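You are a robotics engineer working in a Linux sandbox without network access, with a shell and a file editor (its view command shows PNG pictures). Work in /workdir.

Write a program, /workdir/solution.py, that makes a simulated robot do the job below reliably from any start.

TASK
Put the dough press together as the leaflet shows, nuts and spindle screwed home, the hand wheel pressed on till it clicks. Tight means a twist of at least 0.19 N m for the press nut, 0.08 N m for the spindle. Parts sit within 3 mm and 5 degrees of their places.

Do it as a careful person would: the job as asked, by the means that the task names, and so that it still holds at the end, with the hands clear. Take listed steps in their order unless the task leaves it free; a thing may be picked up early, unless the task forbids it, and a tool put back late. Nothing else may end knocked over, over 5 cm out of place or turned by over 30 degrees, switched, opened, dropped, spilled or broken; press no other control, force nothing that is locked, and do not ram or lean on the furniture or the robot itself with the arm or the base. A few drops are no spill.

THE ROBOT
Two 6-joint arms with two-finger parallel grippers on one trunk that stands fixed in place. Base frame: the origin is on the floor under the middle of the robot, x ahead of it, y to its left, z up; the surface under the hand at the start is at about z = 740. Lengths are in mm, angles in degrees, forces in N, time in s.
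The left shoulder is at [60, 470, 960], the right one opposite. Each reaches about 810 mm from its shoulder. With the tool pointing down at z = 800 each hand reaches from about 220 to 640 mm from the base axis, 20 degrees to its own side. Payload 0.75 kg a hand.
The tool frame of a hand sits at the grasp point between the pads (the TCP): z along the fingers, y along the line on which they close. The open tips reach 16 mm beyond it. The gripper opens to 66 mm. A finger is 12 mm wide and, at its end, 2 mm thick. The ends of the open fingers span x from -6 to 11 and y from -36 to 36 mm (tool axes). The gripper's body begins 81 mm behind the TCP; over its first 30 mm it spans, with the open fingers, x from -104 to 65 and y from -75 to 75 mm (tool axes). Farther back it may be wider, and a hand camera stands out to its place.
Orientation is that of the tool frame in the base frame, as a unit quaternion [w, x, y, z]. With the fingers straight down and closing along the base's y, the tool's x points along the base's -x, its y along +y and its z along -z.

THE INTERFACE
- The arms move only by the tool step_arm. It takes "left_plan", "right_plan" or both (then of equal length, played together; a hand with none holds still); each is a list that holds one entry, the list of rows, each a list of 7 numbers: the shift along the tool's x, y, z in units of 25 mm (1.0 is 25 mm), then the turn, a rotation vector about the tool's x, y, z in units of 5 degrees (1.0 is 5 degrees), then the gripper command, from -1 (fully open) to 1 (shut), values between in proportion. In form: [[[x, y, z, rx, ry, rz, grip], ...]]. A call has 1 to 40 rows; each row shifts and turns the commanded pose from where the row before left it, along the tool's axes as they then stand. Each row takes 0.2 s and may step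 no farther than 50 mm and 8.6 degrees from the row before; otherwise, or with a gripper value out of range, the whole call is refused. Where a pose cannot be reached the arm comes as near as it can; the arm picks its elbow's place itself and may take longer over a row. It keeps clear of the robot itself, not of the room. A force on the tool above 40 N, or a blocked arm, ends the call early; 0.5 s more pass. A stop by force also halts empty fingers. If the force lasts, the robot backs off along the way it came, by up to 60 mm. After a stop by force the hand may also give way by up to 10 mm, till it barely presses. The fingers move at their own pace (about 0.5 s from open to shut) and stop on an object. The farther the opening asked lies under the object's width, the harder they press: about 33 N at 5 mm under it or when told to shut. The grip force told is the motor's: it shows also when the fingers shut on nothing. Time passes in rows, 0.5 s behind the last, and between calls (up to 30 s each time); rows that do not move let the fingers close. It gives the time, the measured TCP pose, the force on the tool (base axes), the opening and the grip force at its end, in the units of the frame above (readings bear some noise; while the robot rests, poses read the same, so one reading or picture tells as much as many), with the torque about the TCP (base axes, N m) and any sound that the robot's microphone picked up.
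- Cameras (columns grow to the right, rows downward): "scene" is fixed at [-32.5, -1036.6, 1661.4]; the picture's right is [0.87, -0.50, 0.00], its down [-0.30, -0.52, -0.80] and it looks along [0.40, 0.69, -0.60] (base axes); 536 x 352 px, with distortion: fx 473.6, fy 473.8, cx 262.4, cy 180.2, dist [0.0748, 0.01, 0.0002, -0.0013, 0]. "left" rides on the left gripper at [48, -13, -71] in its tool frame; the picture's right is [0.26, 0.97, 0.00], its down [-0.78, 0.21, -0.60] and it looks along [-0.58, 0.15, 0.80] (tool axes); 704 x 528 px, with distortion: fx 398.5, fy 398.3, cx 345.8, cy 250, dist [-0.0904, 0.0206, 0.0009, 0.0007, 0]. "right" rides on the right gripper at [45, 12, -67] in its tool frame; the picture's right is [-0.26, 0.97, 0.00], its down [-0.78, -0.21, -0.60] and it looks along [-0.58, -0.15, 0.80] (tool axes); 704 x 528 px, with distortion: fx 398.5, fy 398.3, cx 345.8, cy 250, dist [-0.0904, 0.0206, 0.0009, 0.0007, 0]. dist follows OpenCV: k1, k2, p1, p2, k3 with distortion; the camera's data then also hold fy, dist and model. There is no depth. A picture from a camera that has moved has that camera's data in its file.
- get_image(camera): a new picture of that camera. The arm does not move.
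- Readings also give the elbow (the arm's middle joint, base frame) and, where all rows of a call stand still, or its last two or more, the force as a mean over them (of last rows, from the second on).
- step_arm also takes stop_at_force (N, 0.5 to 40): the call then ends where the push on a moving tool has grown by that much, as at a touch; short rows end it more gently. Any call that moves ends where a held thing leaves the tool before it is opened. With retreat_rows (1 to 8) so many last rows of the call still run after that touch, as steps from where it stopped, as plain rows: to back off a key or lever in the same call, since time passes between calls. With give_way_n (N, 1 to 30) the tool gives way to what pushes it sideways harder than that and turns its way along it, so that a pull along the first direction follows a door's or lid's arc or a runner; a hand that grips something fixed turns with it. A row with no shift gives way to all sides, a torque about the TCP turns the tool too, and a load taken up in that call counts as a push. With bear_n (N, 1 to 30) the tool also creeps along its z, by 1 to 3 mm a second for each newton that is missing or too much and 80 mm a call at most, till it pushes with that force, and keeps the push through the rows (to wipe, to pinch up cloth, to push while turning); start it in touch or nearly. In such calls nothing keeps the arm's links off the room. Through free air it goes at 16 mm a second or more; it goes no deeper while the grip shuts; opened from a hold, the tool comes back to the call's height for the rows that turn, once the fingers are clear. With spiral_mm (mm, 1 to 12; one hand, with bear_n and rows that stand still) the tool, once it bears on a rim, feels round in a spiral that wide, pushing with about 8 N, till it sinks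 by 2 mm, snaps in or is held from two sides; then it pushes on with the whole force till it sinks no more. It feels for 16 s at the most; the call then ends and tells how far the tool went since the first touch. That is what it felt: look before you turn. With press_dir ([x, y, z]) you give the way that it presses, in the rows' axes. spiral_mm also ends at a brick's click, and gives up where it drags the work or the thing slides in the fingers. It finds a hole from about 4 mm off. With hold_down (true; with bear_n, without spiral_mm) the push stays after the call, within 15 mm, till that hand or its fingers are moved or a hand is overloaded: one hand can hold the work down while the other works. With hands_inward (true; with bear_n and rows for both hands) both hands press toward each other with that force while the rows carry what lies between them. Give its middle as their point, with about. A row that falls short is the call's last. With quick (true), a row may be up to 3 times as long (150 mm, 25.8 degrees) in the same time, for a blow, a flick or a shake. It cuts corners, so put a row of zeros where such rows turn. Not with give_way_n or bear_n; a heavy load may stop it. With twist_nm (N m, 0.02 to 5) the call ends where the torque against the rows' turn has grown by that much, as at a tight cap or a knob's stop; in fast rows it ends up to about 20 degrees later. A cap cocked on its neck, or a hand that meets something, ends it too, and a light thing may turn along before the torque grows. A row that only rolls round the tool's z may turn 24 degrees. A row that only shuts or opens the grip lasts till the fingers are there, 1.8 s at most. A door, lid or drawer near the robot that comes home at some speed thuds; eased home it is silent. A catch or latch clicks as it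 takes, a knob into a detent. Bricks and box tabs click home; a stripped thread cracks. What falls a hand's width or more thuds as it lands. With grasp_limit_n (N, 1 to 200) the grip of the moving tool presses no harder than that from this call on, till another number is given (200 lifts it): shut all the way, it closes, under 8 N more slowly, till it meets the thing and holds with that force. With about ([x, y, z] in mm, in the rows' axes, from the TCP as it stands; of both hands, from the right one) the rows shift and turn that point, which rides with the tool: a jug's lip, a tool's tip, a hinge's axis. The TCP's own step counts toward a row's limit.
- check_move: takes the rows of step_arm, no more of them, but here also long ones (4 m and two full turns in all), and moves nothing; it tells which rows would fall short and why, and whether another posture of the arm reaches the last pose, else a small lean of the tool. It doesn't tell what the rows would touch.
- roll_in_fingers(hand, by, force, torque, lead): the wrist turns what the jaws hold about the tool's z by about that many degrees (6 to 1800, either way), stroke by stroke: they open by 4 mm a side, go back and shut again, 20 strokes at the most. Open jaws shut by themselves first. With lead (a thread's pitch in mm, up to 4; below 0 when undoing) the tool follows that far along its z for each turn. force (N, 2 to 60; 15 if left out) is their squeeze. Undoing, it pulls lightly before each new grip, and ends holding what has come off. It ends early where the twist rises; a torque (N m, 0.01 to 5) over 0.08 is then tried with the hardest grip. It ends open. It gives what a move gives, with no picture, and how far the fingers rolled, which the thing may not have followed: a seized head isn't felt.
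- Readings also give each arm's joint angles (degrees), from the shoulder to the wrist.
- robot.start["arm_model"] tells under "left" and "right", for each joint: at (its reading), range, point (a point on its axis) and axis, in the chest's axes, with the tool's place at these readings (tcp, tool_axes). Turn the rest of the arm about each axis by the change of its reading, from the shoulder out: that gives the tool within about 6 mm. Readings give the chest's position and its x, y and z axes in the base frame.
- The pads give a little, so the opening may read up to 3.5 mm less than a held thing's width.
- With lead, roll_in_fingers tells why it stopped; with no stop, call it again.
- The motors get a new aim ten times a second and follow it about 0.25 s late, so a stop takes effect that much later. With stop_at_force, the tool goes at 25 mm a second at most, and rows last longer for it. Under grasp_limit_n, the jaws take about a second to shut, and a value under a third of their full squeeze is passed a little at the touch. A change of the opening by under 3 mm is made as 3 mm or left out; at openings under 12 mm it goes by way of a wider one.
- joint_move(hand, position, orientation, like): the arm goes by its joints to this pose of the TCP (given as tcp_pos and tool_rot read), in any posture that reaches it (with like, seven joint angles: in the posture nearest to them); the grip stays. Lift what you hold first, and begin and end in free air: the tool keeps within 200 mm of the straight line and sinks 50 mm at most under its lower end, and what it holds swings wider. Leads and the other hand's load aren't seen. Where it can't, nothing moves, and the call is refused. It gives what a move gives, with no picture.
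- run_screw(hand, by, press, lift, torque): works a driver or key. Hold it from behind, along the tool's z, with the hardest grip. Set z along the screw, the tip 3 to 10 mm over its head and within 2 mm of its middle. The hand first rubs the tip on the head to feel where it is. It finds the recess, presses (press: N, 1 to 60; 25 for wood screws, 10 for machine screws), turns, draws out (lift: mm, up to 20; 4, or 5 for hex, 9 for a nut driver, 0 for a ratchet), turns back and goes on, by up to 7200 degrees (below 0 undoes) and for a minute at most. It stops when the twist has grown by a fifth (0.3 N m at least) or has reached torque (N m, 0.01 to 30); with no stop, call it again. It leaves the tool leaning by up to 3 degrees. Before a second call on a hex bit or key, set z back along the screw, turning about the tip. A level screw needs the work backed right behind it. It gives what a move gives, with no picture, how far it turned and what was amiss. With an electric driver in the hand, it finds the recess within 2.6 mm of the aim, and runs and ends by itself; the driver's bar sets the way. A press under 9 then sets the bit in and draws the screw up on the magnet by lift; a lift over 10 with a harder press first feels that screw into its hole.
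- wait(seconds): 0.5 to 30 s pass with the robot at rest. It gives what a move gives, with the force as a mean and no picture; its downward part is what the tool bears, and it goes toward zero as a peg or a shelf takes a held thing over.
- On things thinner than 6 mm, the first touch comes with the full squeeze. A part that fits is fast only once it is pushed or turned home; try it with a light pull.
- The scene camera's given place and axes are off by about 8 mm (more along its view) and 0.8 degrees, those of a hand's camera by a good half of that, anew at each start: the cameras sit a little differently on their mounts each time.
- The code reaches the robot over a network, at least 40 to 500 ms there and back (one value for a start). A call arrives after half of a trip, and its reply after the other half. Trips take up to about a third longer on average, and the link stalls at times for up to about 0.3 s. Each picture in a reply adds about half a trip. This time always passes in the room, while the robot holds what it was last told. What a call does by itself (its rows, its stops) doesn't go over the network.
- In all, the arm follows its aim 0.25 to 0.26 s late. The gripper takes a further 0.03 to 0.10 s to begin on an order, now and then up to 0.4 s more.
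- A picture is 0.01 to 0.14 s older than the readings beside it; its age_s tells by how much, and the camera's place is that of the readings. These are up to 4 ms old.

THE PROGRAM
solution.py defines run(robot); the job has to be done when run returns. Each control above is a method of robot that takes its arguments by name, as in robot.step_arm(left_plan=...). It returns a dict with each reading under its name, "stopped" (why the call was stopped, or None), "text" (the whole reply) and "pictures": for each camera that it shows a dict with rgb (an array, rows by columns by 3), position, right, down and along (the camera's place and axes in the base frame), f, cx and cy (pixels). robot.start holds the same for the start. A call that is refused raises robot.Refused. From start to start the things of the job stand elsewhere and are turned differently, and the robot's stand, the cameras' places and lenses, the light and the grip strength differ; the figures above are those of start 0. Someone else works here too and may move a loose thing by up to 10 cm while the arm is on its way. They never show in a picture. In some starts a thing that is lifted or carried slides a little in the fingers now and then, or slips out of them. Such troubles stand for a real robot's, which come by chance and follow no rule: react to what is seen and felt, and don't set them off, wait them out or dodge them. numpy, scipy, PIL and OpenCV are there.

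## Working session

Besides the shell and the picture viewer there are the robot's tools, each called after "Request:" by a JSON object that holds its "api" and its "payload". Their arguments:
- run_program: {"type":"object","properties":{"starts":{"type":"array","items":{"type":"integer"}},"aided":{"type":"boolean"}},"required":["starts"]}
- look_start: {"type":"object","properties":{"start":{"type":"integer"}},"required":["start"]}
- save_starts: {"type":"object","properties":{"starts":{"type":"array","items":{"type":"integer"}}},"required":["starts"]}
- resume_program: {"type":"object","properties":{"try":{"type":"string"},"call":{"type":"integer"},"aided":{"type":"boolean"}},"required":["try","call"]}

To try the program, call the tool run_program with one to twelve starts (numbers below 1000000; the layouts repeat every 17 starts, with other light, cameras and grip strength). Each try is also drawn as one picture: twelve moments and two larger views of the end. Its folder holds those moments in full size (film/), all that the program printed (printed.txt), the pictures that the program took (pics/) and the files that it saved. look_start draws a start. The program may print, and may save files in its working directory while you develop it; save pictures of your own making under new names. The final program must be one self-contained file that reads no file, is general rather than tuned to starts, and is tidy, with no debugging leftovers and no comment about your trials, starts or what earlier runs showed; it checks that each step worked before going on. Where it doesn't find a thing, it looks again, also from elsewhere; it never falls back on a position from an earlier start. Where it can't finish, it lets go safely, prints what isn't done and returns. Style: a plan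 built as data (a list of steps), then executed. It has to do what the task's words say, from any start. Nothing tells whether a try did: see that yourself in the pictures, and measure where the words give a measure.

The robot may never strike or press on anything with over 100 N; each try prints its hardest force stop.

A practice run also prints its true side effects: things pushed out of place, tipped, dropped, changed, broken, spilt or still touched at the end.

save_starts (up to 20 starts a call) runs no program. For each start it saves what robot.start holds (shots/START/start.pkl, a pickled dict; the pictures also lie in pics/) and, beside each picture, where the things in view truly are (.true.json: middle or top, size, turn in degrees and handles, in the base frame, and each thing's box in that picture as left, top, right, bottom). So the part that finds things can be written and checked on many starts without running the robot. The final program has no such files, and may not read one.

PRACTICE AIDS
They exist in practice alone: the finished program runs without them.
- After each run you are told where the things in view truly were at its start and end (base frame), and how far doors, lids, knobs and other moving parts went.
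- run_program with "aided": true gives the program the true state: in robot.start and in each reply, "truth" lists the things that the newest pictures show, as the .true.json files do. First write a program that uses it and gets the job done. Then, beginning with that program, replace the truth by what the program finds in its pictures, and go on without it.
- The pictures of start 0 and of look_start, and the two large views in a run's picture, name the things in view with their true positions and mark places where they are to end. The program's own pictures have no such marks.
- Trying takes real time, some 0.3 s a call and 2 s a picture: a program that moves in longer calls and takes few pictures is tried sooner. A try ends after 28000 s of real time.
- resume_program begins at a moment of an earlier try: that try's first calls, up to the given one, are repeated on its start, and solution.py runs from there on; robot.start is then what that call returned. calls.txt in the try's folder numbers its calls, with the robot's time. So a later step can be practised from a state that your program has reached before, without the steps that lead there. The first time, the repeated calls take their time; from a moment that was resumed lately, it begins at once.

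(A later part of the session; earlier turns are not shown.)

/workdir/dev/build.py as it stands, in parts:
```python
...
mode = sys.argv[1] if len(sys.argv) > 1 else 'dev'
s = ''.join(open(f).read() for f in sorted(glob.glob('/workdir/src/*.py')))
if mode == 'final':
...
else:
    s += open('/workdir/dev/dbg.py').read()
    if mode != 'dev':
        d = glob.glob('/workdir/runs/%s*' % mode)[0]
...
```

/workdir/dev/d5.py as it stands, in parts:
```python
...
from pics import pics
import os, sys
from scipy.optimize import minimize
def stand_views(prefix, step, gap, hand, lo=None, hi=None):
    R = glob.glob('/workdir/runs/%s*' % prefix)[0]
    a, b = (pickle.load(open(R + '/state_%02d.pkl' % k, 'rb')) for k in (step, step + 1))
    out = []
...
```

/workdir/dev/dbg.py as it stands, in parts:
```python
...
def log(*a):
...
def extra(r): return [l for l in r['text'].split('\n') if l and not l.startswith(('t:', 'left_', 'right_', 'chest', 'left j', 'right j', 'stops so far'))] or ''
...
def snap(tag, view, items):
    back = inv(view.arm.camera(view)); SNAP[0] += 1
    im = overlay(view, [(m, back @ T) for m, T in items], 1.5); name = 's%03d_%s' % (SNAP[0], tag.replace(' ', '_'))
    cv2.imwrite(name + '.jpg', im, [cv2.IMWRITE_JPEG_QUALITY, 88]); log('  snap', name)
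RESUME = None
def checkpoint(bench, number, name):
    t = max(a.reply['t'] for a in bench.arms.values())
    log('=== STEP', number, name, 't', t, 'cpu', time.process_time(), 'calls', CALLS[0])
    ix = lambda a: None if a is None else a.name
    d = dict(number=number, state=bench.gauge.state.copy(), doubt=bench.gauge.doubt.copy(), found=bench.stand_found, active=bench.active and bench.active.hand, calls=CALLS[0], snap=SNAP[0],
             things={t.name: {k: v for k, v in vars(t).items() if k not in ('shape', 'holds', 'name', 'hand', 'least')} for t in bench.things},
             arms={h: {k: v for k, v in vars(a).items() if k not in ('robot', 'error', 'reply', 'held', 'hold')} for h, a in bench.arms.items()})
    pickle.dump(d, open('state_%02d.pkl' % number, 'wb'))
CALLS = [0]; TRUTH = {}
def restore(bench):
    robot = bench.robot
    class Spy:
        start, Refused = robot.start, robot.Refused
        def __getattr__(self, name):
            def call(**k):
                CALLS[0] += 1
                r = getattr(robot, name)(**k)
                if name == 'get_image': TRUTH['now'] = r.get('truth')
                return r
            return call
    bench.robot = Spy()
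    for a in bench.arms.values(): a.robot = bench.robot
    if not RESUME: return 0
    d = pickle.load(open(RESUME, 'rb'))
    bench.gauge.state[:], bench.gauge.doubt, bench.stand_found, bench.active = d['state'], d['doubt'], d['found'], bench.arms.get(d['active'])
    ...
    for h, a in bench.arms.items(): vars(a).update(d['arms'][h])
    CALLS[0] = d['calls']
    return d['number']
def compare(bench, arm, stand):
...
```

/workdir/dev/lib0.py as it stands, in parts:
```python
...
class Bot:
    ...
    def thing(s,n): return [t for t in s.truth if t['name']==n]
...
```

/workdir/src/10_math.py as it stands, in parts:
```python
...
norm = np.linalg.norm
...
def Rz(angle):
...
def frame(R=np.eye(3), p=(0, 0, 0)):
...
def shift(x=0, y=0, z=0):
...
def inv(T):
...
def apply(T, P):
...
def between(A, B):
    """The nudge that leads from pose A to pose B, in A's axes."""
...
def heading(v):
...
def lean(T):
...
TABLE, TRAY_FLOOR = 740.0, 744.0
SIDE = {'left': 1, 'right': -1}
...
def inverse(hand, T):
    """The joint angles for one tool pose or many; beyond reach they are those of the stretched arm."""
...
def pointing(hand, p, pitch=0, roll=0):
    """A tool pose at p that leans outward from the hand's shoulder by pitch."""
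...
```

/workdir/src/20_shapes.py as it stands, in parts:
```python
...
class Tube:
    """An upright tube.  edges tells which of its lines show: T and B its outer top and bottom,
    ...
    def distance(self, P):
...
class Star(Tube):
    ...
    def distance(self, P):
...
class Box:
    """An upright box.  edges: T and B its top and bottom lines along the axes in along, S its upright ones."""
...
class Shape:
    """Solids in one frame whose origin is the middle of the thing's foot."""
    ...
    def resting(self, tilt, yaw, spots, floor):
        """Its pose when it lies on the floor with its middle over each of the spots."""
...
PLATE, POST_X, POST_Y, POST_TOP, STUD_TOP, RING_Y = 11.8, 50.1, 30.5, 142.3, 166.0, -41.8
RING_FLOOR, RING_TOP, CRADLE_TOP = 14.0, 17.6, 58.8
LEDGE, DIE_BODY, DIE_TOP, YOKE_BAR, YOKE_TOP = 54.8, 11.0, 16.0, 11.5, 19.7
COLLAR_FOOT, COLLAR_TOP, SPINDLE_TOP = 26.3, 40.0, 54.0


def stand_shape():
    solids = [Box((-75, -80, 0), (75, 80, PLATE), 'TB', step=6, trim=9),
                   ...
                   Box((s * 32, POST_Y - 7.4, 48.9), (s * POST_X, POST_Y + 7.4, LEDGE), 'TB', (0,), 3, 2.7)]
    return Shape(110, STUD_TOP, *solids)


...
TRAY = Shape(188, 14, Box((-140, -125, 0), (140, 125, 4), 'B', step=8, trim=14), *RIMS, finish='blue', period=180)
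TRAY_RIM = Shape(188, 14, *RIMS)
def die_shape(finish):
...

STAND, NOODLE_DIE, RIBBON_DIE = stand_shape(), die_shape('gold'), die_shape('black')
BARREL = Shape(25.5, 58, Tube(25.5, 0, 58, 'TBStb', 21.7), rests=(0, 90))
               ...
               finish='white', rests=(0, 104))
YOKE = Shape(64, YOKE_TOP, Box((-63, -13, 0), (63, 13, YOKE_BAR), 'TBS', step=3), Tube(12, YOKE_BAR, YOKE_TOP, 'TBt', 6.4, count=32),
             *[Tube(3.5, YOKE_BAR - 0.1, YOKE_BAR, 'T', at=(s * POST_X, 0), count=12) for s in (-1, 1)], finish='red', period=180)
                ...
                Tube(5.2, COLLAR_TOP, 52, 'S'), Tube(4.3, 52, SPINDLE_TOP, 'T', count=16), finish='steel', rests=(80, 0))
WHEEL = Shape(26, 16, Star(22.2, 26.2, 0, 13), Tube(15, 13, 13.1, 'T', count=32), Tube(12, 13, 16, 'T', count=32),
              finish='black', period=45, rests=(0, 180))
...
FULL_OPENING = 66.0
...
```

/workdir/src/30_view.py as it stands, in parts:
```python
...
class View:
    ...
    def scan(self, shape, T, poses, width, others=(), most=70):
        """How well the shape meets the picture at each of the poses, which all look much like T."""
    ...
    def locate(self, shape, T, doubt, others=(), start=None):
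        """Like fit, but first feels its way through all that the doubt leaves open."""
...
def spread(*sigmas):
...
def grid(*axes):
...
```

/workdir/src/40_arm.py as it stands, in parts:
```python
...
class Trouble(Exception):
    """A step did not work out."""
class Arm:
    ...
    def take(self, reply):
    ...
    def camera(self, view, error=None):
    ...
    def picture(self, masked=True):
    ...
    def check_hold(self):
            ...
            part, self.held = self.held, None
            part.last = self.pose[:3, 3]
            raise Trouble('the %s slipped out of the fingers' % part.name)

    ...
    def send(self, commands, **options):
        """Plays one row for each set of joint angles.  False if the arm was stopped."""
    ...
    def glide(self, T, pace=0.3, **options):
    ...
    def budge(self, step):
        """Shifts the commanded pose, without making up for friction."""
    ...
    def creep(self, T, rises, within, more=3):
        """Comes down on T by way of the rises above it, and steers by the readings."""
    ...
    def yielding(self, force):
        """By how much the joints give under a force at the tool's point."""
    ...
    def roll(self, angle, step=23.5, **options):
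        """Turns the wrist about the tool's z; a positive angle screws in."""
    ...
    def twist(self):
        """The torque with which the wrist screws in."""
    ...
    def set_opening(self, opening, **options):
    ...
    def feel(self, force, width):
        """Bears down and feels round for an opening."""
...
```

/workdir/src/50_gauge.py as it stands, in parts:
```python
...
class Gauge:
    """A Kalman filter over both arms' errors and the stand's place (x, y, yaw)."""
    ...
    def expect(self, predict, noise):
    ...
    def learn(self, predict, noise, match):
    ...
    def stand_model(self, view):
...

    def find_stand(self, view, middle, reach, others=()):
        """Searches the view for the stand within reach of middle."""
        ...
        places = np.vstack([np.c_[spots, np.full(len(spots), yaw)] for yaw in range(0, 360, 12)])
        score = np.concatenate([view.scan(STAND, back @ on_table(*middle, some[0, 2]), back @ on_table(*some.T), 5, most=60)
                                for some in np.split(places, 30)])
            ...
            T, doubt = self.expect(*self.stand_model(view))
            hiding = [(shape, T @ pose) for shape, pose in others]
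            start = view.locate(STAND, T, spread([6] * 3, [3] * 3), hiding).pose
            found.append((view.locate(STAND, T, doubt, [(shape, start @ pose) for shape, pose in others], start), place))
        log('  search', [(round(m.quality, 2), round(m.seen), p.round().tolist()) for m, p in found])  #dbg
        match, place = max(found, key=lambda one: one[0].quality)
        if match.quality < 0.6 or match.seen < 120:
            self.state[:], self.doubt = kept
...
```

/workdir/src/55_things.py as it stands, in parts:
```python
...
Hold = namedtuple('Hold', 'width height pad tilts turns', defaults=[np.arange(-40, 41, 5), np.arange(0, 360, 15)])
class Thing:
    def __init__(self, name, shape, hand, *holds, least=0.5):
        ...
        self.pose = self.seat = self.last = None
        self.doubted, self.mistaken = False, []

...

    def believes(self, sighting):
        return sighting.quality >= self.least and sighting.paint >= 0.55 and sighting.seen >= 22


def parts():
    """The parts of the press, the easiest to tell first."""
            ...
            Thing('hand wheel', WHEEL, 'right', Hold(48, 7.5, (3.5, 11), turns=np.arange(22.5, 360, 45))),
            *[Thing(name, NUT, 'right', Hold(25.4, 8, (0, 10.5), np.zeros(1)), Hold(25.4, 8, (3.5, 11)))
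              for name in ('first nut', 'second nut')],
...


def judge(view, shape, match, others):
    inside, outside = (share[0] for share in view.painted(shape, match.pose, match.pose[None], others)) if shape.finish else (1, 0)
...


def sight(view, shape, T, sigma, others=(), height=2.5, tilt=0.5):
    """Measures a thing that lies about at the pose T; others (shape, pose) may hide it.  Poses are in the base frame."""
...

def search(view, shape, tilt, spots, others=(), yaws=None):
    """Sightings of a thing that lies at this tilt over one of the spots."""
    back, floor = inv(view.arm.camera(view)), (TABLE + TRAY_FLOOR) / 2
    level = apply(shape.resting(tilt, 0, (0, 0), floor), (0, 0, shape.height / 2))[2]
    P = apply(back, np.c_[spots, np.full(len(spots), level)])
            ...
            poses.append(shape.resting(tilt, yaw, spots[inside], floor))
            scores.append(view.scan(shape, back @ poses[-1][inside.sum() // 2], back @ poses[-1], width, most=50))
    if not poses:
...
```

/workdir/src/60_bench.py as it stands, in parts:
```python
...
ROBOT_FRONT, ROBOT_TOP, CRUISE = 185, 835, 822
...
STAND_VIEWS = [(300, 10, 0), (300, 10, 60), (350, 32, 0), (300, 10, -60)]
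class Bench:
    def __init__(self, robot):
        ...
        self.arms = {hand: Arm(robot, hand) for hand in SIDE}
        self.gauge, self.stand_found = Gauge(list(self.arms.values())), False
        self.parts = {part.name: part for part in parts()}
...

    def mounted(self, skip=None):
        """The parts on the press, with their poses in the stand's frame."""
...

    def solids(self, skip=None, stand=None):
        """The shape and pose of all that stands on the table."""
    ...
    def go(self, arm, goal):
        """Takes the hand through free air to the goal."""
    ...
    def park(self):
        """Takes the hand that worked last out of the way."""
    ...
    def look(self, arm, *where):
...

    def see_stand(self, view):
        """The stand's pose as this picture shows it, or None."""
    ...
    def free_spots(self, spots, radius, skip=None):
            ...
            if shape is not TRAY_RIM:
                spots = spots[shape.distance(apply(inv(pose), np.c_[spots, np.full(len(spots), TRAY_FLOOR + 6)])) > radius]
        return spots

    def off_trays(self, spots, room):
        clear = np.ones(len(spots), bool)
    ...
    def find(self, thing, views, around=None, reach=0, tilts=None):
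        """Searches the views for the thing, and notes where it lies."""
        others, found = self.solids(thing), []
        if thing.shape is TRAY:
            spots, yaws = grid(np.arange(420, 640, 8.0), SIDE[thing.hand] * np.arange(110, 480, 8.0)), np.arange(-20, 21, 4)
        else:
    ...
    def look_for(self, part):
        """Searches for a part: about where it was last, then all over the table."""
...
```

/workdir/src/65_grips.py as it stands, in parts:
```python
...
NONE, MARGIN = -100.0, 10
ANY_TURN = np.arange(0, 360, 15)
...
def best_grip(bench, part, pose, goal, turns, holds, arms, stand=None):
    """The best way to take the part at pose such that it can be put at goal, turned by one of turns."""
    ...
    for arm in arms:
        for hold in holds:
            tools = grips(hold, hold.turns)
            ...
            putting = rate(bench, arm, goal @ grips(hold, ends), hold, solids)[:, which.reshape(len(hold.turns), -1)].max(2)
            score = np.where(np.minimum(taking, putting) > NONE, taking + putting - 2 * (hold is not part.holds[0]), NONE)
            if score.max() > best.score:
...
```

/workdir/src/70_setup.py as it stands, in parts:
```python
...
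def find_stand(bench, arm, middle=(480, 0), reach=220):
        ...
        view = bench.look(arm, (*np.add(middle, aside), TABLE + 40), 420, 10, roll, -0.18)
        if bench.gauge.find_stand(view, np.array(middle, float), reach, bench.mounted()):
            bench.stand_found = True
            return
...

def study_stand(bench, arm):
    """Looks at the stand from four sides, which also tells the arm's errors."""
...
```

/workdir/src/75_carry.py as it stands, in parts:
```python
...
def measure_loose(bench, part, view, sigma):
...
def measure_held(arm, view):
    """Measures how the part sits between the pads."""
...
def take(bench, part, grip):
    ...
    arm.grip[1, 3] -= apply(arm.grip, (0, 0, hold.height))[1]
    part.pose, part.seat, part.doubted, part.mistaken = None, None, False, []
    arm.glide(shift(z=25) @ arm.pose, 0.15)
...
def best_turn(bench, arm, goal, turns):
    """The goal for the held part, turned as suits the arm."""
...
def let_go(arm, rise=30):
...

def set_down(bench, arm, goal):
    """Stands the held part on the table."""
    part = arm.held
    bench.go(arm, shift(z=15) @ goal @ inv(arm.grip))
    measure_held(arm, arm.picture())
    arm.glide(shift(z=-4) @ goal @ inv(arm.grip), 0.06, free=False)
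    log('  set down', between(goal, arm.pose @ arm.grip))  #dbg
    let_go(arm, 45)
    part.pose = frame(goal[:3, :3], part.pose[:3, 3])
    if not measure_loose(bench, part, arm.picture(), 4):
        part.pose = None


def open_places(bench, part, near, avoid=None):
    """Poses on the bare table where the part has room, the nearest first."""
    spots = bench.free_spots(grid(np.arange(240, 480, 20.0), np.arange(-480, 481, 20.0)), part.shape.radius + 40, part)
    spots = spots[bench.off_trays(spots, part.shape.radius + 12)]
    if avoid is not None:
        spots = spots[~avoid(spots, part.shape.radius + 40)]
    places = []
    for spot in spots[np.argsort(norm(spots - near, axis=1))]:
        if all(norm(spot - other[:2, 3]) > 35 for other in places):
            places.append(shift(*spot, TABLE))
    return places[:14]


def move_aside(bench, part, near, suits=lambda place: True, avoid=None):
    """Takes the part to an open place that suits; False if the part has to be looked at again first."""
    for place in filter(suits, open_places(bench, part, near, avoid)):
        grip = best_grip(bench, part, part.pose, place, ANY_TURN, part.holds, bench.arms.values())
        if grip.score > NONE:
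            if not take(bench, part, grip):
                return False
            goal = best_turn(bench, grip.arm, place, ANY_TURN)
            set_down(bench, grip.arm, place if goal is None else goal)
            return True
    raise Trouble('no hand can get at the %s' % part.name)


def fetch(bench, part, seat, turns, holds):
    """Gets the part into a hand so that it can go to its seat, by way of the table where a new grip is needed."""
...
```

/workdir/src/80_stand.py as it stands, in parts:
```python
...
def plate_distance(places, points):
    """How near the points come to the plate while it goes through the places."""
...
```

```bash
cd /workdir/dev; cat t10.py; cat t7.py | head -40
```

```text
from data import *
import time, sys
G=Bench.find.__globals__; G['Arm']=lambda robot,h: fake_arm(h,np.eye(4)); G['log']=lambda *a: print(*[round(float(x),1) if isinstance(x,(float,np.floating)) else x.round() if isinstance(x,np.ndarray) else x for x in a[1:]],end=' | ')
B=pickle.load(open('benches.pkl','rb')); M={'press barrel':'barrel','press nut':'first nut','press nut2':'second nut'}
A=(0,POST_Y); DT=LEDGE+DIE_BODY; YK=POST_TOP
SEATS=[('noodle die',shift(*A,LEDGE)),('ribbon die',shift(0,RING_Y,14)),('barrel',shift(*A,DT)),('piston',shift(*A,LEDGE+DIE_TOP+4)),('yoke',shift(*A,YK)),
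 ('first nut',shift(POST_X,POST_Y,YK+YOKE_BAR)),('second nut',shift(-POST_X,POST_Y,YK+YOKE_BAR)),('spindle',shift(*A,YK+YOKE_TOP-5)),('hand wheel',shift(*A,YK+YOKE_TOP+14))]
for s,(poses,state) in B.items():
    b=Bench(None); b.stand_found=True; b.gauge.state[24:]=state[24:]; poses={M.get(k,k):v for k,v in poses.items()}
    for t in b.things: t.pose=poses[t.name]
    t0=time.time(); print(s,state[24:].round(),end=' ')
    for k in range(8):
        if shortfall(b.gauge.state[24:])<NEAR_ENOUGH: break
        series,tools=plan_slide(b); b.gauge.state[24:]=series[0].places[-1]; L=G['log']; G['log']=lambda *a: None
        if k==0: keep=L
        print(series[0].hand[0],round(180-lean(tools[0])),end=', ')
    G['log']=keep
    print('->',b.gauge.state[24:].round(),round(time.time()-t0,1),end='\n      '); t0=time.time()
    for n,seat in SEATS:
        p=b.parts[n]; g=best_grip(b,p,p.pose,b.gauge.stand@seat,np.array([0,180]) if n=='yoke' else ANY_TURN,p.holds[:1] if 'nut' in n else p.holds,b.arms.values()); p.seat=seat
        print(n[:3],'--' if g.score==NONE else '%s%d %.0f/%.0f'%(g.arm.hand[0],[h is g.hold for h in p.holds].index(True),g.score,180-lean(g.tool)),end='; ')
    print(round(time.time()-t0,1))
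from data import *
from scipy.optimize import least_squares
import sys
OBS=pickle.load(open('obs.pkl','rb'))
def torques(h,q):
    T,e=forward(h,q,True); w=T[:3,3]-T[:3,2]*HAND; s=-SIDE[h]; A=Rz(s*q[0]); B=A@Ry(q[1]+q[2]); B2=B@Rz(s*q[3]); o=SHOULDER[h]
    ms=[(0.8,o+(e-o)*0.7),(0.85,e+B[:,2]*170),(0.9,w+T[:3,2]*70)]
    tq=lambda ax,o,ms: sum(m*9.81*np.cross((p-o)/1000,[0,0,-1])@ax for m,p in ms)
    return np.array([0,tq(A[:,1],o,ms),tq(A[:,1],e,ms[1:]),tq(s*B[:,2],w,ms[2:]),tq(B2[:,1],w,ms[2:]),0])
for mode in sys.argv[1:]:
    X=[];RS=[];RP=[]
    for (s,h),V in OBS.items():
        G=[torques(h,v[0]) for v in V]; e0=V[0][2]
        def res(x,raw=False):
            rs=[];rp=[]
            for (q,mt,_,O),g in zip(V,G):
                C=forward(h,q+x[:6]+x[15:21]*g*('g' in mode))
                if 'b' in mode: C=frame(p=SHOULDER[h])@nudge(np.r_[x[21:26],0])@frame(p=-SHOULDER[h])@C
                if 't' in mode: C=C@shift(*x[26:29])
                C=C@mt@nudge(x[6:12])
                for n,W,T,_ in O:
                    if n=='stand': rs.append(between(W@nudge(np.r_[x[12:14],0,0,0,x[14]])@shift(z=60),C@T@shift(z=60)))
                    else: d=(inv(C)@W)[:3,3]; rp.append((T[:2,3]/T[2,3]-d[:2]/d[2])*d[2])
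            rs,rp=np.array(rs),np.array(rp).reshape(-1,2)
            if raw: return rs,rp
            return np.r_[(rs/[.5,.5,.5,.2,.2,.2]).ravel(),rp.ravel()/0.8,x[:6]/5,(x[6:12]-e0[6:])/[.35,.3,.3,.16,.19,.12],x[12:15]/.3,x[15:21]/1,x[21:26]/[5,5,5,1,1],x[26:29]/5]
        x=least_squares(res,np.r_[e0,np.zeros(17)],loss='soft_l1',max_nfev=8).x; rs,rp=res(x,True); X.append(x); RS.append(rs); RP.append(rp)
    X=np.array(X); print(mode,'stand',np.median(abs(np.vstack(RS)),0),'parts',np.median(abs(np.vstack(RP)),0),np.percentile(abs(np.vstack(RP)),90,0))
    print('  mean',X.mean(0)[np.r_[:6,15:29]]); print('  std ',X.std(0)[np.r_[:6,15:29]])
```

```bash
cd /workdir
python - <<'E'
import re
def sub(f, a, b, n=1):
    s = open('/workdir/src/' + f).read()
    assert s.count(a) >= 1, (f, a)
    open('/workdir/src/' + f, 'w').write(s.replace(a, b) if n == 0 else s.replace(a, b, n))
sub('20_shapes.py', "COLLAR_FOOT, COLLAR_TOP, SPINDLE_TOP = 26.3, 40.0, 54.0", "COLLAR_FOOT, COLLAR_TOP, SPINDLE_TOP = 30.0, 42.0, 54.0")
sub('20_shapes.py', "def stand_shape():", "def stand_solids():")
sub('20_shapes.py', "    return Shape(110, STUD_TOP, *solids)\n", '''    return solids


def yoke_solids(y=0, z=0):
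    return [Box((-63, y - 13, z), (63, y + 13, z + YOKE_BAR), 'TBS', step=3),
            Tube(12, z + YOKE_BAR, z + YOKE_TOP, 'TBt', 6.4, (0, y), 32)]
''')
sub('20_shapes.py', "STAND, NOODLE_DIE, RIBBON_DIE = stand_shape(), die_shape('gold'), die_shape('black')",
 "STAND, YOKED_STAND = Shape(110, STUD_TOP, *stand_solids()), Shape(110, STUD_TOP, *stand_solids(), *yoke_solids(POST_Y, POST_TOP))\nNOODLE_DIE, RIBBON_DIE = die_shape('gold'), die_shape('black')")
s = open('/workdir/src/20_shapes.py').read()
a, b = s.index("YOKE = Shape(64"), s.index("WHEEL = Shape")
s = s[:a] + '''YOKE = Shape(64, YOKE_TOP, *yoke_solids(), *[Tube(3.5, YOKE_BAR - 0.1, YOKE_BAR, 'T', at=(s * POST_X, 0), count=12) for s in (-1, 1)],
             finish='red', period=180)
NUT = Shape(13, 15, Tube(12.7, 5, 15, 'TBSt', 3.25, count=32), Tube(7, 0, 5, 'B', count=16), finish='gold', rests=(0, 90))
SPINDLE = Shape(11, SPINDLE_TOP, Tube(11, COLLAR_FOOT, COLLAR_TOP, 'TBS', count=32), Tube(5.8, 0, COLLAR_FOOT, 'BS', count=16),
                Tube(5, COLLAR_TOP, 53, 'S'), Tube(4.2, 53, SPINDLE_TOP, 'T', count=16), finish='steel', rests=(80, 0))
''' + s[b:]
open('/workdir/src/20_shapes.py', 'w').write(s)

# gauge
s = open('/workdir/src/50_gauge.py').read()
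a, b = s.index("    def see_stand(self"), s.index("    def find_stand(self")
s = s[:a] + '''    def loosen(self, sigma):
        """Allows for the stand having been shifted by about sigma."""
        self.doubt[24:, 24:] += spread(sigma, sigma, sigma / 2)

    def see_stand(self, view, shape, others):
        """The stand's pose in the view, if it shows about where it is thought to be."""
        (predict, noise), kept = self.stand_model(view), self.doubt.copy()
        for sigma, least in ((0, 45), (4, 80), (12, 120)):
            self.loosen(sigma)
            T, doubt = self.expect(predict, noise)
            match = view.locate(shape, T, doubt, [(other, T @ pose) for other, pose in others])
            log('  stand', view.arm.hand, sigma, match.quality, match.seen, between(T, match.pose))  #dbg
            if match.quality > 0.53 and match.seen > least:
                self.learn(predict, noise, match)
                return match
        self.doubt = kept
        return None

''' + s[b:]
s = s.replace("def find_stand(self, view, middle, reach, others=()):", "def find_stand(self, view, shape, others, middle, reach):")
s = s.replace("view.scan(STAND, back", "view.scan(shape, back").replace("hiding = [(shape, T @ pose) for shape, pose in others]", "hiding = [(other, T @ pose) for other, pose in others]")
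s = s.replace("view.locate(STAND, T, spread([6]", "view.locate(shape, T, spread([6]").replace("view.locate(STAND, T, doubt, [(shape, start @ pose) for shape, pose in others], start)", "view.locate(shape, T, doubt, [(other, start @ pose) for other, pose in others], start)")
s = s.replace("if match.quality < 0.6 or match.seen < 120:", "if match.quality < 0.56 or match.seen < 120:")
open('/workdir/src/50_gauge.py', 'w').write(s)

# things
s = open('/workdir/src/55_things.py').read()
a, b = s.index("            *[Thing(name, NUT"), s.index("def judge")
s = s[:a] + '''            *[Thing(name, NUT, 'right', Hold(25.4, 9.5, (1.5, 11), np.zeros(1)), Hold(25.4, 9.5, (3.5, 11)))
              for name in ('first nut', 'second nut')],
            Thing('spindle', SPINDLE, 'right', Hold(22, 37, (1.5, 11), np.zeros(1)),
                  Hold(22, 36, (3, 9), steep), Hold(10, 48.5, (3.5, 11), steep), least=0.4)]


''' + s[b:]
s = s.replace('''def search(view, shape, tilt, spots, others=(), yaws=None):
    """Sightings of a thing that lies at this tilt over one of the spots."""
    back, floor = inv(view.arm.camera(view)), (TABLE + TRAY_FLOOR) / 2
''', '''def search(view, shape, tilt, spots, floor, others=(), yaws=None):
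    """Sightings of a thing that lies at this tilt over one of the spots."""
    back = inv(view.arm.camera(view))
''')
open('/workdir/src/55_things.py', 'w').write(s)

# bench
sub('60_bench.py', "self.gauge, self.stand_found = Gauge(list(self.arms.values())), False", "self.gauge, self.stand_found, self.stand_touched = Gauge(list(self.arms.values())), False, False")
s = open('/workdir/src/60_bench.py').read()
a, b = s.index("    def see_stand(self"), s.index("    def off_trays")
s = s[:a] + '''    def landmark(self, arm):
        """The shape by which the stand is told, and what may hide it, in the stand's frame."""
        yoke = self.parts['yoke']
        held = [(arm.held.shape, inv(self.gauge.stand) @ arm.pose @ arm.grip)] if arm.held else []
        return STAND if yoke.seat is None else YOKED_STAND, self.mounted(yoke) + held

    def see_stand(self, view):
        """The stand's pose as this picture shows it, or None."""
        match = self.gauge.see_stand(view, *self.landmark(view.arm))
        self.stand_touched &= match is None
        return match and view.arm.camera(view) @ match.pose

    def touch_stand(self):
        self.gauge.loosen(1.5)
        self.stand_touched = True

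    def free_spots(self, spots, radius, skip=None, floor=TRAY_FLOOR):
        """Those of the spots where a thing of this radius has room beside the known ones."""
        spots = spots[(spots[:, 0] > ROBOT_FRONT + radius) & (spots[:, 0] < self.far_edge + 10 - radius)]
        for shape, pose in self.solids(skip):
            if shape is not TRAY_RIM:
                spots = spots[shape.distance(apply(inv(pose), np.c_[spots, np.full(len(spots), floor + 6)])) > min(radius, 5.5)]
        return spots

''' + s[b:]
open('/workdir/src/60_bench.py', 'w').write(s)
E
grep -n "free_spots" src/*.py
```

```text
src/60_bench.py:135:    def free_spots(self, spots, radius, skip=None, floor=TRAY_FLOOR):
src/60_bench.py:162:            spots = self.free_spots(spots, min(thing.shape.radius, 13) - 5 if thing.shape.period == 180 else thing.shape.radius - 5, thing)
src/75_carry.py:92:    spots = bench.free_spots(grid(np.arange(240, 480, 20.0), np.arange(-480, 481, 20.0)), part.shape.radius + 40, part)
```

```bash
cd /workdir; python - <<'E'
def sub(f, a, b, n=1):
    s = open('/workdir/src/' + f).read()
    assert s.count(a) >= 1, (f, a)
    open('/workdir/src/' + f, 'w').write(s.replace(a, b) if n == 0 else s.replace(a, b, n))
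sub('60_bench.py', "skip=None, floor=TRAY_FLOOR):", "skip=None):")
sub('60_bench.py', "np.full(len(spots), floor + 6)])) > min(radius, 5.5)]", "np.full(len(spots), TRAY_FLOOR + 6)])) > radius]")
s = open('/workdir/src/60_bench.py').read()
a, b = s.index("        others, found = self.solids(thing), []"), s.index("        if thing.shape is TRAY:\n            found = [one")
s = s[:a] + '''        others, found, on_plate = self.solids(thing), [], np.zeros((0, 2))
        if thing.shape is TRAY:
            spots, yaws = grid(np.arange(420, 640, 8.0), SIDE[thing.hand] * np.arange(110, 480, 8.0)), np.arange(-20, 21, 4)
        else:
            spots, yaws = grid(np.arange(190, 790, 4.0), np.arange(-680, 680, 4.0)), None
            if around is not None:
                spots = spots[norm(spots - around[:2], axis=1) < reach]
            for wrong in thing.mistaken:
                spots = spots[norm(spots - wrong[:2], axis=1) > 15]
            if thing.dropped:
                on_plate = spots[plate_distance(self.gauge.state[None, 24:], spots) < 0]
            spots = self.free_spots(spots, (13 if thing.shape is YOKE else thing.shape.radius) - 5, thing)
        for view in views:
            for tilt in thing.shape.rests[:1] if tilts is None else tilts:
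                found += search(view, thing.shape, tilt, spots, (TABLE + TRAY_FLOOR) / 2, others, yaws)
                found += search(view, thing.shape, tilt, on_plate, TABLE + PLATE, others) if len(on_plate) else []
''' + s[b:]
open('/workdir/src/60_bench.py', 'w').write(s)
sub('55_things.py', "self.doubted, self.mistaken = False, []", "self.doubted, self.dropped, self.mistaken = False, False, []")
sub('55_things.py', '''    def believes(self''', '''    def lose(self, near):
        self.pose, self.seat, self.last, self.dropped = None, None, near, True

    def believes(self''')
sub('40_arm.py', "            part.last = self.pose[:3, 3]\n", "            part.lose(self.pose[:3, 3])\n")
sub('70_setup.py', "if bench.gauge.find_stand(view, np.array(middle, float), reach, bench.mounted()):\n            bench.stand_found = True",
    "if bench.gauge.find_stand(view, *bench.landmark(arm), np.array(middle, float), reach):\n            bench.stand_found, bench.stand_touched = True, False")
sub('70_setup.py', "def study_stand(", '''def refind_stand(bench, arm):
    """Finds the stand again after it was touched."""
    if bench.see_stand(bench.look(arm, apply(bench.gauge.stand, (0, 0, 70)), *STAND_VIEWS[0])) is None:
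        find_stand(bench, arm, bench.gauge.state[24:26].copy(), 66)
    bench.see_stand(bench.look(arm, apply(bench.gauge.stand, (0, 0, 70)), *STAND_VIEWS[1]))


def study_stand(''')
sub('65_grips.py', "        for hold in holds:", "        for rank, hold in enumerate(holds):")
sub('65_grips.py', "- 2 * (hold is not part.holds[0])", "- 2 * rank")

s = open('/workdir/src/75_carry.py').read()
a = s.index("def set_down(")
s = s[:a] + '''def set_down(bench, arm, goal):
    """Puts the held part on the table."""
    part = arm.held
    bench.go(arm, shift(z=15) @ goal @ inv(arm.grip))
    measure_held(arm, arm.picture())
    arm.glide(shift(z=-4) @ goal @ inv(arm.grip), 0.06, free=False)
    log('  set down', between(goal, arm.pose @ arm.grip))  #dbg
    let_go(arm, 45)
    part.pose = frame(goal[:3, :3], np.r_[part.pose[:2, 3], goal[2, 3]])
    if not measure_loose(bench, part, arm.picture(), 5):
        part.pose = None


def open_places(bench, part, near, avoid=None):
    """Poses on the bare table where the part has room, the nearest first."""
    size, tilt = max(part.shape.radius, part.shape.height / 2), part.shape.rests[0]
    spots = bench.free_spots(grid(np.arange(240, 480, 20.0), np.arange(-480, 481, 20.0)), size + 40, part)
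    spots = spots[bench.off_trays(spots, size + 12)]
    if avoid is not None:
        spots = spots[~avoid(spots, size + 40)]
    chosen = []
    for spot in spots[np.argsort(norm(spots - near, axis=1))]:
        if all(norm(spot - other) > 35 for other in chosen):
            chosen.append(spot)
    return [part.shape.resting(tilt, yaw, spot, TABLE) for spot in chosen[:14] for yaw in range(0, 360, 30 if tilt else 360)]


def put_away(bench, arm):
    """Puts down whatever the hand holds."""
    for place in open_places(bench, arm.held, arm.pose[:2, 3]):
        goal = best_turn(bench, arm, place, ANY_TURN)
        if goal is not None:
            return set_down(bench, arm, goal)
    raise Trouble('there is no room for the %s' % arm.held.name)


def move_aside(bench, part, near, suits=lambda place: True, avoid=None):
    """Takes the part to an open place that suits; False if the part has to be looked at again first."""
    for place in filter(suits, open_places(bench, part, near, avoid)):
        grip = best_grip(bench, part, part.pose, place, ANY_TURN, part.holds, bench.arms.values())
        if grip.score > NONE:
            log(' aside', part.name, grip.score, grip.arm.hand, grip.hold.width, 180 - lean(grip.tool), place[:3, 3], heading(place[:2, 2]))  #dbg
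            if not take(bench, part, grip):
                return False
            goal = best_turn(bench, grip.arm, place, ANY_TURN)
            set_down(bench, grip.arm, place if goal is None else goal)
            return True
    raise Trouble('no hand can get at the %s' % part.name)


def fetch(bench, part, place, turns, holds):
    """Gets the part into a hand so that it can go to this place on the stand, by way of the table where a new grip is needed."""
    def grip_at(pose):
        return best_grip(bench, part, pose, bench.gauge.stand @ place, turns, holds, bench.arms.values())

    for arm in bench.arms.values():
        if arm.held is part and best_turn(bench, arm, bench.gauge.stand @ place, turns) is not None:
            return arm
        if arm.held:
            put_away(bench, arm)
    for _ in range(8):
        if part.pose is None:
            bench.look_for(part)
        grip = grip_at(part.pose)
        log(' fetch', part.name, grip.score, grip.arm and (grip.arm.hand, grip.hold.width, 180 - lean(grip.tool), inverse(grip.arm.hand, part.pose @ grip.tool).round()))  #dbg
        if grip.score == NONE:
            move_aside(bench, part, (310, 230 * SIDE[part.hand]), lambda pose: grip_at(pose).score > 10)
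        elif take(bench, part, grip):
            return grip.arm
    raise Trouble('the %s cannot be taken up' % part.name)
'''
s = s.replace("part.pose, part.seat, part.doubted, part.mistaken = None, None, False, []", "part.pose, part.doubted, part.mistaken = None, False, []")
open('/workdir/src/75_carry.py', 'w').write(s)
E
cat > src/85_seat.py <<'E'


# ---------------------------------------------------------------- putting parts on the press

# Where a part ends in the stand's frame, how far above that it first meets what guides it, how far above it
# the fingers stop lowering it, the part that guides it, and the turns at which it fits.
Seat = namedtuple('Seat', 'part place entry stop base turns', defaults=[0, None, ANY_TURN])
Thread = namedtuple('Thread', 'pitch twist')
HALF_STROKE = 160


def sight_mounted(bench, view, stand, part, place, *sigmas):
    others = [(STAND, stand)] + [(shape, stand @ seat) for shape, seat in bench.mounted(part)]
    if view.arm.held:
        others.append((view.arm.held.shape, view.arm.pose @ view.arm.grip))
    return sight(view, part.shape, stand @ place, sigmas[0], others, *sigmas[1:])


def aim(bench, arm, seat, place):
    """Where, by a new picture, the held part has to go to lie at place on the stand."""
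    view = arm.picture()
    measure_held(arm, view)
    stand = bench.see_stand(view)
    snap('aim', view, [(bench.landmark(arm)[0], bench.gauge.stand if stand is None else stand), (arm.held.shape, arm.pose @ arm.grip)])  #dbg
    if stand is None:
        return None
    goal = stand @ place
    if seat.base:
        base = bench.parts[seat.base]
        sighting = sight_mounted(bench, view, stand, base, base.seat, 0.5, 0.5, 0.4)
        log('  base', base.name, sighting[1:], between(stand @ base.seat, sighting.pose))  #dbg
        if sighting.quality > base.least:
            goal[:2, 3] = (sighting.pose @ inv(base.seat) @ place)[:2, 3]
    compare(bench, arm, stand)  #dbg
    return goal


def line_up(bench, arm, seat):
    """Brings the held part to just above its seat's entry, and gives the part's goal."""
    goal = best_turn(bench, arm, shift(z=seat.stop) @ bench.gauge.stand @ seat.place, seat.turns)
    if goal is None:
        raise Trouble('the %s cannot be brought to its place in this grip' % seat.part)
    goal = shift(z=-seat.stop) @ goal
    place = inv(bench.gauge.stand) @ goal
    bench.go(arm, shift(z=seat.entry + 30) @ goal @ inv(arm.grip))
    for rise in (13, None):
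        seen = aim(bench, arm, seat, place)
        if seen is None and bench.stand_touched:
            refind_stand(bench, arm)
            return line_up(bench, arm, seat)
        goal = goal if seen is None else seen
        if rise:
            arm.glide(shift(z=seat.entry + rise) @ goal @ inv(arm.grip), 0.1)
    arm.creep(shift(z=seat.entry) @ goal @ inv(arm.grip), (7, 4, 2.5), 0.45)
    return goal


def short_of(arm, goal):
    return (arm.pose @ arm.grip - goal)[2, 3]


def lower_in(bench, arm, seat):
    """Lowers the held part into its guide, and gives its goal."""
    def sink(height):
        miss = arm.miss(shift(z=height) @ goal @ inv(arm.grip))
        arm.budge(np.r_[0.6 * miss[:2], miss[2] - 2.5])
        log('  sunk', seat.entry, between(goal, arm.pose @ arm.grip), arm.reply[arm.hand + '_contact_force'])  #dbg

    for _ in range(3):
        goal, first = line_up(bench, arm, seat), max(seat.entry - 5, seat.stop)
        bench.touch_stand()
        sink(first)
        if short_of(arm, goal) > seat.entry - 2.5:
            sink(first)
        if short_of(arm, goal) > seat.entry - 2:
            arm.feel(6, 4)
            log('  felt', seat.entry, between(goal, arm.pose @ arm.grip), arm.reply[arm.hand + '_contact_force'], extra(arm.reply))  #dbg
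        if short_of(arm, goal) < seat.entry - 2:
            if short_of(arm, goal) > seat.stop + 1.2:
                sink(seat.stop)
            return goal
    raise Trouble('the %s does not go in' % seat.part)


def watch(bench, arm, part, place, suits=lambda off: True):
    """Measures a part that should be on the press about at place, from other sides too if it does not seem to be.
    Gives its pose and by how much its middle is off."""
    sighting = None
    for way in (None, (200, 10, 0), (240, 10, 70), (240, 25, -70)):
        view = arm.picture() if way is None else bench.look(arm, apply(bench.gauge.stand @ place, (0, 0, 10)), *way)
        stand = bench.see_stand(view)
        if stand is None and way is not None and bench.stand_touched:
            refind_stand(bench, arm)
            continue
        stand, middle = bench.gauge.stand if stand is None else stand, shift(z=part.shape.height / 2)
        one = sight_mounted(bench, view, stand, part, place, 1, 2.5, 1.5)
        off = between(stand @ place @ middle, one.pose @ middle)
        log('  watch', part.name, one[1:], off, 'z', (inv(stand) @ one.pose)[2, 3], 'tcp', apply(inv(stand), arm.pose[:3, 3]))  #dbg
        snap('watch', view, [(bench.landmark(arm)[0], stand), (part.shape, one.pose)])  #dbg
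        compare(bench, arm, stand)  #dbg
        if one.quality > part.least - 0.05 and one.paint > 0.3:
            sighting = one
            if suits(off):
                return one.pose, off
    part.lose((bench.gauge.stand @ place)[:3, 3])
    part.pose = sighting and sighting.pose
    raise Trouble('the %s is not at its place' % part.name)


def seated(off):
    return norm(off[:2]) < 2.5 and abs(off[2]) < 2 and norm(off[3:5]) < 2.5


def release(bench, arm, goal):
    part, place = arm.held, inv(bench.gauge.stand) @ goal
    let_go(arm, 40)
    bench.touch_stand()
    part.seat = frame(Rz(heading(place[:2, 0])), place[:3, 3])


def lay_in(bench, seat):
    """Lays a part in its seat."""
    part = bench.parts[seat.part]
    arm = fetch(bench, part, shift(z=seat.stop) @ seat.place, seat.turns, part.holds)
    release(bench, arm, lower_in(bench, arm, seat))
    part.seat[:3, 3] = seat.place[:3, 3]
    watch(bench, arm, part, part.seat, seated)


def surround(bench, arm, part, aside):
    """Measures how high a screwed part stands, and brings the open fingers round it, with its axis aside of theirs."""
    hold, last = part.holds[0], arm.pose
    pose, off = watch(bench, arm, part, part.seat, lambda off: norm(off[:2]) < 4)
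    part.seat = shift(z=off[2]) @ part.seat
    tool = pointing(arm.hand, apply(pose, (0, 0, hold.height)), 0, arm.rolled) @ shift(-aside, 0, -hold.pad[1])
    if norm(arm.miss(tool)) > 12:
        if norm(arm.miss(tool)[:2]) > 5 or norm(between(last, arm.pose)) > 5:
            bench.go(arm, shift(z=35) @ tool)
            return surround(bench, arm, part, aside)
        arm.glide(shift(z=part.shape.height - hold.height + 8) @ tool, 0.1)
        arm.creep(tool, (10, 4, 0.5), 0.7)
    for _ in range(2):
        miss = arm.miss(tool)
        log('   centre', miss)  #dbg
        if norm(miss[:2]) > 1.2 or abs(miss[2]) > 1.8:
            arm.budge(0.7 * miss)


def clamp(arm, part):
    arm.set_opening(0)
    if abs(arm.gap - part.holds[0].width + 1) > 4:
        arm.set_opening(part.holds[0].width + MARGIN)
        raise Trouble('the fingers do not hold the %s' % part.name)


def tighten(arm, part, twist):
    """Turns on in small steps; True once the wrist bears the twist."""
    clamp(arm, part)
    most = 0
    for _ in range(14):
        arm.roll(1.5 if most > twist - 0.2 else 3)
        log('  tighten', 'twist', round(arm.twist, 3), 'rolled', arm.rolled, 'lag', arm.reading - arm.command, arm.gap, extra(arm.reply))  #dbg
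        most = max(most, arm.twist)
        if most > twist or arm.twist < most - 0.1:
            break
    arm.set_opening(part.holds[0].width + MARGIN)
    return most > twist


def screw_in(bench, seat, thread):
    """Starts a part on its thread, and screws it down stroke by stroke until it is tight."""
    part, arm = bench.parts[seat.part], bench.arms['right']
    hold, upright = part.holds[0], part.shape.rests[0] == 0
    if part.seat is None:
        arm = fetch(bench, part, shift(z=seat.stop) @ seat.place, seat.turns, part.holds[:1] if upright else part.holds[1:])
        goal = lower_in(bench, arm, seat)
        place = shift(z=short_of(arm, goal)) @ seat.place
        if upright:
            arm.held = None
        else:
            let_go(arm, 45)
        part.seat = place
    if arm.opening:
        arm = bench.arms['right']
        arm.opening = hold.width + MARGIN
        bench.go(arm, pointing(arm.hand, apply(bench.gauge.stand @ part.seat, (0, 0, hold.height + 50)), 0, -HALF_STROKE))
        surround(bench, arm, part, hold.pad[0])
    heights = []
    for _ in range(int(1.5 * seat.entry / thread.pitch) + 8):
        heights.append((part.seat - seat.place)[2, 3])
        clamp(arm, part)
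        if heights[-1] > max(heights[0] - 1, 3):
            arm.budge(np.array([0, 0, -2.0]))
        free = arm.roll(HALF_STROKE - arm.rolled, 23.5 if heights[-1] > thread.pitch + 1 else 8, twist_nm=0.12)
        log('  stroke', heights[-1], free, 'twist', arm.twist, 'rolled', arm.rolled, 'lag', arm.reading - arm.command, arm.gap, extra(arm.reply))  #dbg
        arm.set_opening(hold.width + MARGIN)
        bench.touch_stand()
        arm.roll(-HALF_STROKE - arm.rolled)
        surround(bench, arm, part, hold.pad[0] if free else 3.5)
        if not free and tighten(arm, part, thread.twist):
            arm.glide(shift(z=40) @ arm.pose, 0.15, free=False)
            bench.touch_stand()
            watch(bench, arm, part, part.seat)
            return
    raise Trouble('the %s does not come tight' % part.name)


def press_on(bench, seat):
    """Presses a part on until it clicks."""
    part = bench.parts[seat.part]
    seat = seat._replace(place=bench.parts[seat.base].seat @ shift(z=COLLAR_TOP))
    arm = fetch(bench, part, seat.place, seat.turns, part.holds)
    goal = lower_in(bench, arm, seat)
    base = arm.command.copy()
    for force in range(4, 37, 4):
        free = arm.send(np.linspace(arm.command, base + arm.yielding((0, 0, -force)), 4)[1:])
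        log('  press', force, between(goal, arm.pose @ arm.grip), arm.reply[arm.hand + '_contact_force'], extra(arm.reply), [k for k in arm.reply if not k.startswith(('left', 'right'))])  #dbg
        if not free or 'click' in arm.reply['text']:
            break
    if free:
        arm.send(np.linspace(arm.command, base, 4)[1:])
    release(bench, arm, goal)
    watch(bench, arm, part, part.seat)
E
cat > src/90_plan.py <<'E'


# ---------------------------------------------------------------- the plan

def on_axis(z):
    return shift(0, POST_Y, z)


def on_stud(name, side):
    return Seat(name, shift(side * POST_X, POST_Y, POST_TOP + YOKE_BAR), STUD_TOP - POST_TOP - YOKE_BAR, 6.5)


PLAN = [
    ('check the hand cameras', check_cameras),
    ('look over the left side', survey, 'left'),
    ('look over the right side', survey, 'right'),
    ('slide the stand within reach', bring_stand_near),
    ('lay the noodle die in the cradle', lay_in, Seat('noodle die', on_axis(LEDGE), 4)),
    ('lay the ribbon die in its ring', lay_in, Seat('ribbon die', shift(0, RING_Y, RING_FLOOR), RING_TOP - RING_FLOOR)),
    ('set the barrel on the die', lay_in, Seat('barrel', on_axis(LEDGE + DIE_BODY), 5, 0, 'noodle die')),
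    ('put the piston in the barrel', lay_in, Seat('piston', on_axis(LEDGE + DIE_TOP), 54.5, 5, 'barrel')),
    ('put the yoke on the studs', lay_in, Seat('yoke', on_axis(POST_TOP), STUD_TOP - POST_TOP, turns=np.array([0, 180]))),
    ('screw the first nut home', screw_in, on_stud('first nut', 1), Thread(1, 0.34)),
    ('screw the second nut home', screw_in, on_stud('second nut', -1), Thread(1, 0.34)),
    ('screw the spindle home', screw_in, Seat('spindle', on_axis(POST_TOP + YOKE_TOP - COLLAR_FOOT), COLLAR_FOOT, 20), Thread(3, 0.34)),
    ('press the hand wheel on', press_on, Seat('hand wheel', on_axis(0), SPINDLE_TOP - COLLAR_TOP, 6, 'spindle')),
]
TRIES = 4


def carry_out(bench, name, action, *arguments):
    """Does one step of the plan, anew if it goes wrong."""
    for _ in range(TRIES):
        try:
            action(bench, *arguments)
            return True
        except (Trouble, bench.robot.Refused) as trouble:
            print('Trying to %s: %s' % (name, trouble))
            log('TROUBLE', trouble)  #dbg
    return False


def clear_hands(bench):
    for arm in bench.arms.values():
        if arm.held:
            put_away(bench, arm)
        if arm.opening == 0:
            arm.set_opening(min(arm.gap + MARGIN, FULL_OPENING))
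    bench.park()


def run(robot):
    bench, undone = Bench(robot), list(PLAN)
    del undone[:restore(bench)]  #dbg
    while undone and carry_out(bench, *undone[0]):
        undone.pop(0)
        if checkpoint(bench, len(PLAN) - len(undone), (undone + [['end']])[0][0]): return  #dbg
    carry_out(bench, 'clear the hands', clear_hands)
    print('Not done: ' + '; '.join(step[0] for step in undone) if undone else 'The press is put together.')
E
python - <<'E'
s=open('/workdir/dev/dbg.py').read()
s=s.replace("    pickle.dump(d, open('state_%02d.pkl' % number, 'wb'))\n","    pickle.dump(d, open('state_%02d.pkl' % number, 'wb'))\n    return number >= STOP\nSTOP = 99\n")
s=s.replace("found=bench.stand_found,","found=bench.stand_found, touched=bench.stand_touched,").replace("    CALLS[0] = d['calls']\n","    CALLS[0] = d['calls']; bench.stand_touched = d.get('touched', True)\n")
s=s.replace("    cv2.imwrite(name + '.jpg', im,","    with open('snaps.pkl', 'ab') as f: pickle.dump(dict(name=name, png=cv2.imencode('.png', view.rgb)[1], lens=view.lens, free=np.packbits(view.free), hand=view.arm.hand, gap=view.arm.gap, mount=view.arm.mount, camera=inv(back), items=[([k for k, v in globals().items() if v is m][0], back @ T) for m, T in items]), f)\n    cv2.imwrite(name + '.jpg', im,")
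open('/workdir/dev/dbg.py','w').write(s)
s=open('/workdir/dev/build.py').read()
s=s.replace("    if mode != 'dev':","    import os\n    s += '\\nSTOP = %s\\n' % os.environ.get('STOP', 99)\n    if mode != 'dev':")
open('/workdir/dev/build.py','w').write(s)
E
sed -i "s/p.holds\[:1\] if 'nut' in n else p.holds,/p.holds[:1] if 'nut' in n else p.holds[1:] if n=='spindle' else p.holds,/" dev/t10.py; python dev/build.py 014_start14 11; df -h /workdir | tail -1; cd dev; time python t10.py 2>&1 | grep -E "noo|Error|line" | sed -E 's/.*yok/yok/'
```

```text
/workdir/runs/014_start14 calls 380
1928 lines
/dev/vda        252G  3.0G   79G   4% /
yok r1 15/15; fir r0 19/0; sec r0 19/0; spi r1 12/70; han r0 17/0; 0.5
yok r0 16/5; fir r0 19/0; sec r0 15/0; spi r1 14/75; han r0 17/0; 0.5
yok r1 15/20; fir r0 19/0; sec r0 19/0; spi r1 14/75; han r0 17/0; 0.5
yok r1 15/15; fir r0 19/0; sec r0 19/0; spi r2 12/50; han r0 17/0; 0.5
yok r1 14/25; fir r0 19/0; sec r0 19/0; spi r1 14/70; han r0 17/0; 0.5
yok r0 16/0; fir r0 19/0; sec r0 19/0; spi r2 12/55; han r0 17/0; 0.5
yok r1 17/0; fir r0 18/0; sec --; spi r1 14/65; han r0 17/0; 0.6
yok r1 16/0; fir r0 18/0; sec r0 19/0; spi r2 10/35; han r0 17/0; 0.9
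yok r1 9/40; fir --; sec r0 16/0; spi r2 12/70; han r0 16/5; 0.5
yok r1 16/5; fir r0 15/0; sec --; spi r1 14/40; han r0 16/0; 0.5
yok r1 17/0; fir r0 19/0; sec r0 19/0; spi r1 9/55; han r0 16/0; 0.7
yok r1 17/0; fir r0 16/0; sec r0 18/0; spi r1 14/65; han r0 17/0; 0.5
yok r1 15/15; fir --; sec r0 17/0; spi r2 5/75; han r0 16/5; 0.5
yok r1 14/25; fir r0 19/0; sec r0 19/0; spi --; han r0 17/0; 0.7
yok r1 16/5; fir r0 19/0; sec r0 19/0; spi r1 14/75; han r0 17/0; 0.8
yok r1 14/20; fir r0 15/0; sec --; spi r1 15/75; han r0 17/0; 0.5
yok r1 16/10; fir r0 18/0; sec r0 19/0; spi r1 8/75; han r0 17/0; 0.5
real	0m37.954s
user	0m37.687s
sys	0m0.289s
```

Request:
{"api": "resume_program", "payload": {"try": "014_start14", "call": 380, "aided": true}}

```text
start 14: the program crashed; ended at 758 s after 0 calls; force stops 0; side effects: none; picture: runs/015_start14/film.png
truly, at the start (base frame, mm): press stand middle [438.0, 4.0, 823.0], turned 109.0 degrees; ribbon die middle [531.0, 311.0, 752.0], turned 63.0 degrees; noodle die middle [406.0, 183.0, 752.0], turned -43.0 degrees; press barrel middle [495.0, 174.0, 773.0], turned 153.0 degrees; piston middle [389.0, 279.0, 776.0], turned -76.0 degrees; yoke middle [587.0, -276.0, 754.0], turned 95.0 degrees; press nut middle [310.0, -201.0, 747.0], turned -153.0 degrees; press nut middle [434.0, -134.0, 747.0], turned 112.0 degrees; spindle middle [416.0, -371.0, 754.0], turned 93.0 degrees; hand wheel middle [499.0, -370.0, 752.0], turned 7.0 degrees; barrel tray middle [499.0, 272.0, 747.0], turned -77.0 degrees; yoke tray middle [510.0, -290.0, 752.0], turned -90.0 degrees
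truly, at the end (base frame, mm): press stand middle [349.0, -16.0, 823.0], turned 160.0 degrees; ribbon die middle [363.0, 23.0, 762.0], turned -30.0 degrees; noodle die middle [339.0, -43.0, 803.0], turned -30.0 degrees; press barrel middle [339.0, -43.0, 835.0], turned 136.0 degrees; piston middle [339.0, -43.0, 843.0], turned -111.0 degrees; yoke middle [339.0, -44.0, 892.0], turned 160.0 degrees; press nut middle [292.0, -27.0, 901.0], turned -144.0 degrees; press nut middle [386.0, -61.0, 901.0], turned 71.0 degrees; spindle middle [426.0, -370.0, 754.0], turned 20.0 degrees; hand wheel middle [499.0, -370.0, 752.0], turned 7.0 degrees; teal t-shirt middle [466.0, 545.0, 775.0], its own corners (two of the hem, then the upper outer ends) [[532.0, 541.0, 741.0], [474.0, 540.0, 741.0], [432.0, 639.0, 741.0], [521.0, 467.0, 746.0]], the middle of its top edge [379.0, 546.0, 748.0], 19% lying open; yoke tray middle [510.0, -290.0, 752.0], turned -90.0 degrees; barrel tray middle [498.0, 272.0, 747.0], turned -77.0 degrees; press leaflet middle [780.0, -10.0, 873.0], turned -90.0 degrees
Traceback (most recent call last):
  File "solution.py", line 1856, in run
    bench, undone = Bench(robot), list(PLAN)
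                    ~~~~~^^^^^^^
  File "solution.py", line 989, in __init__
    self.arms = {hand: Arm(robot, hand) for hand in SIDE}
                       ~~~^^^^^^^^^^^^^
  File "solution.py", line 601, in __init__
    self.told_mount = inv(forward(hand, self.reading)) @ View(robot.start['pictures'][hand]).told
                                                              ~~~~~~~~~~~~~~~~~~~~~~~^^^^^^
KeyError: 'left'
```

```bash
cd /workdir; cat >> dev/dbg.py <<'E'
plain_run = run
def run(robot):
    if RESUME:
        robot.start.update({k: v for k, v in robot.wait(seconds=0.5).items() if k != 'pictures'})
        robot.start['pictures'] = {h: robot.get_image(camera=h)['pictures'][h] for h in SIDE}
    plain_run(robot)
E
sed -i "s/    CALLS\[0\] = d\['calls'\];/    CALLS[0] = d['calls'] + 3;/" dev/dbg.py; python dev/build.py 014_start14 11
```

```text
/workdir/runs/014_start14 calls 380
1934 lines
```

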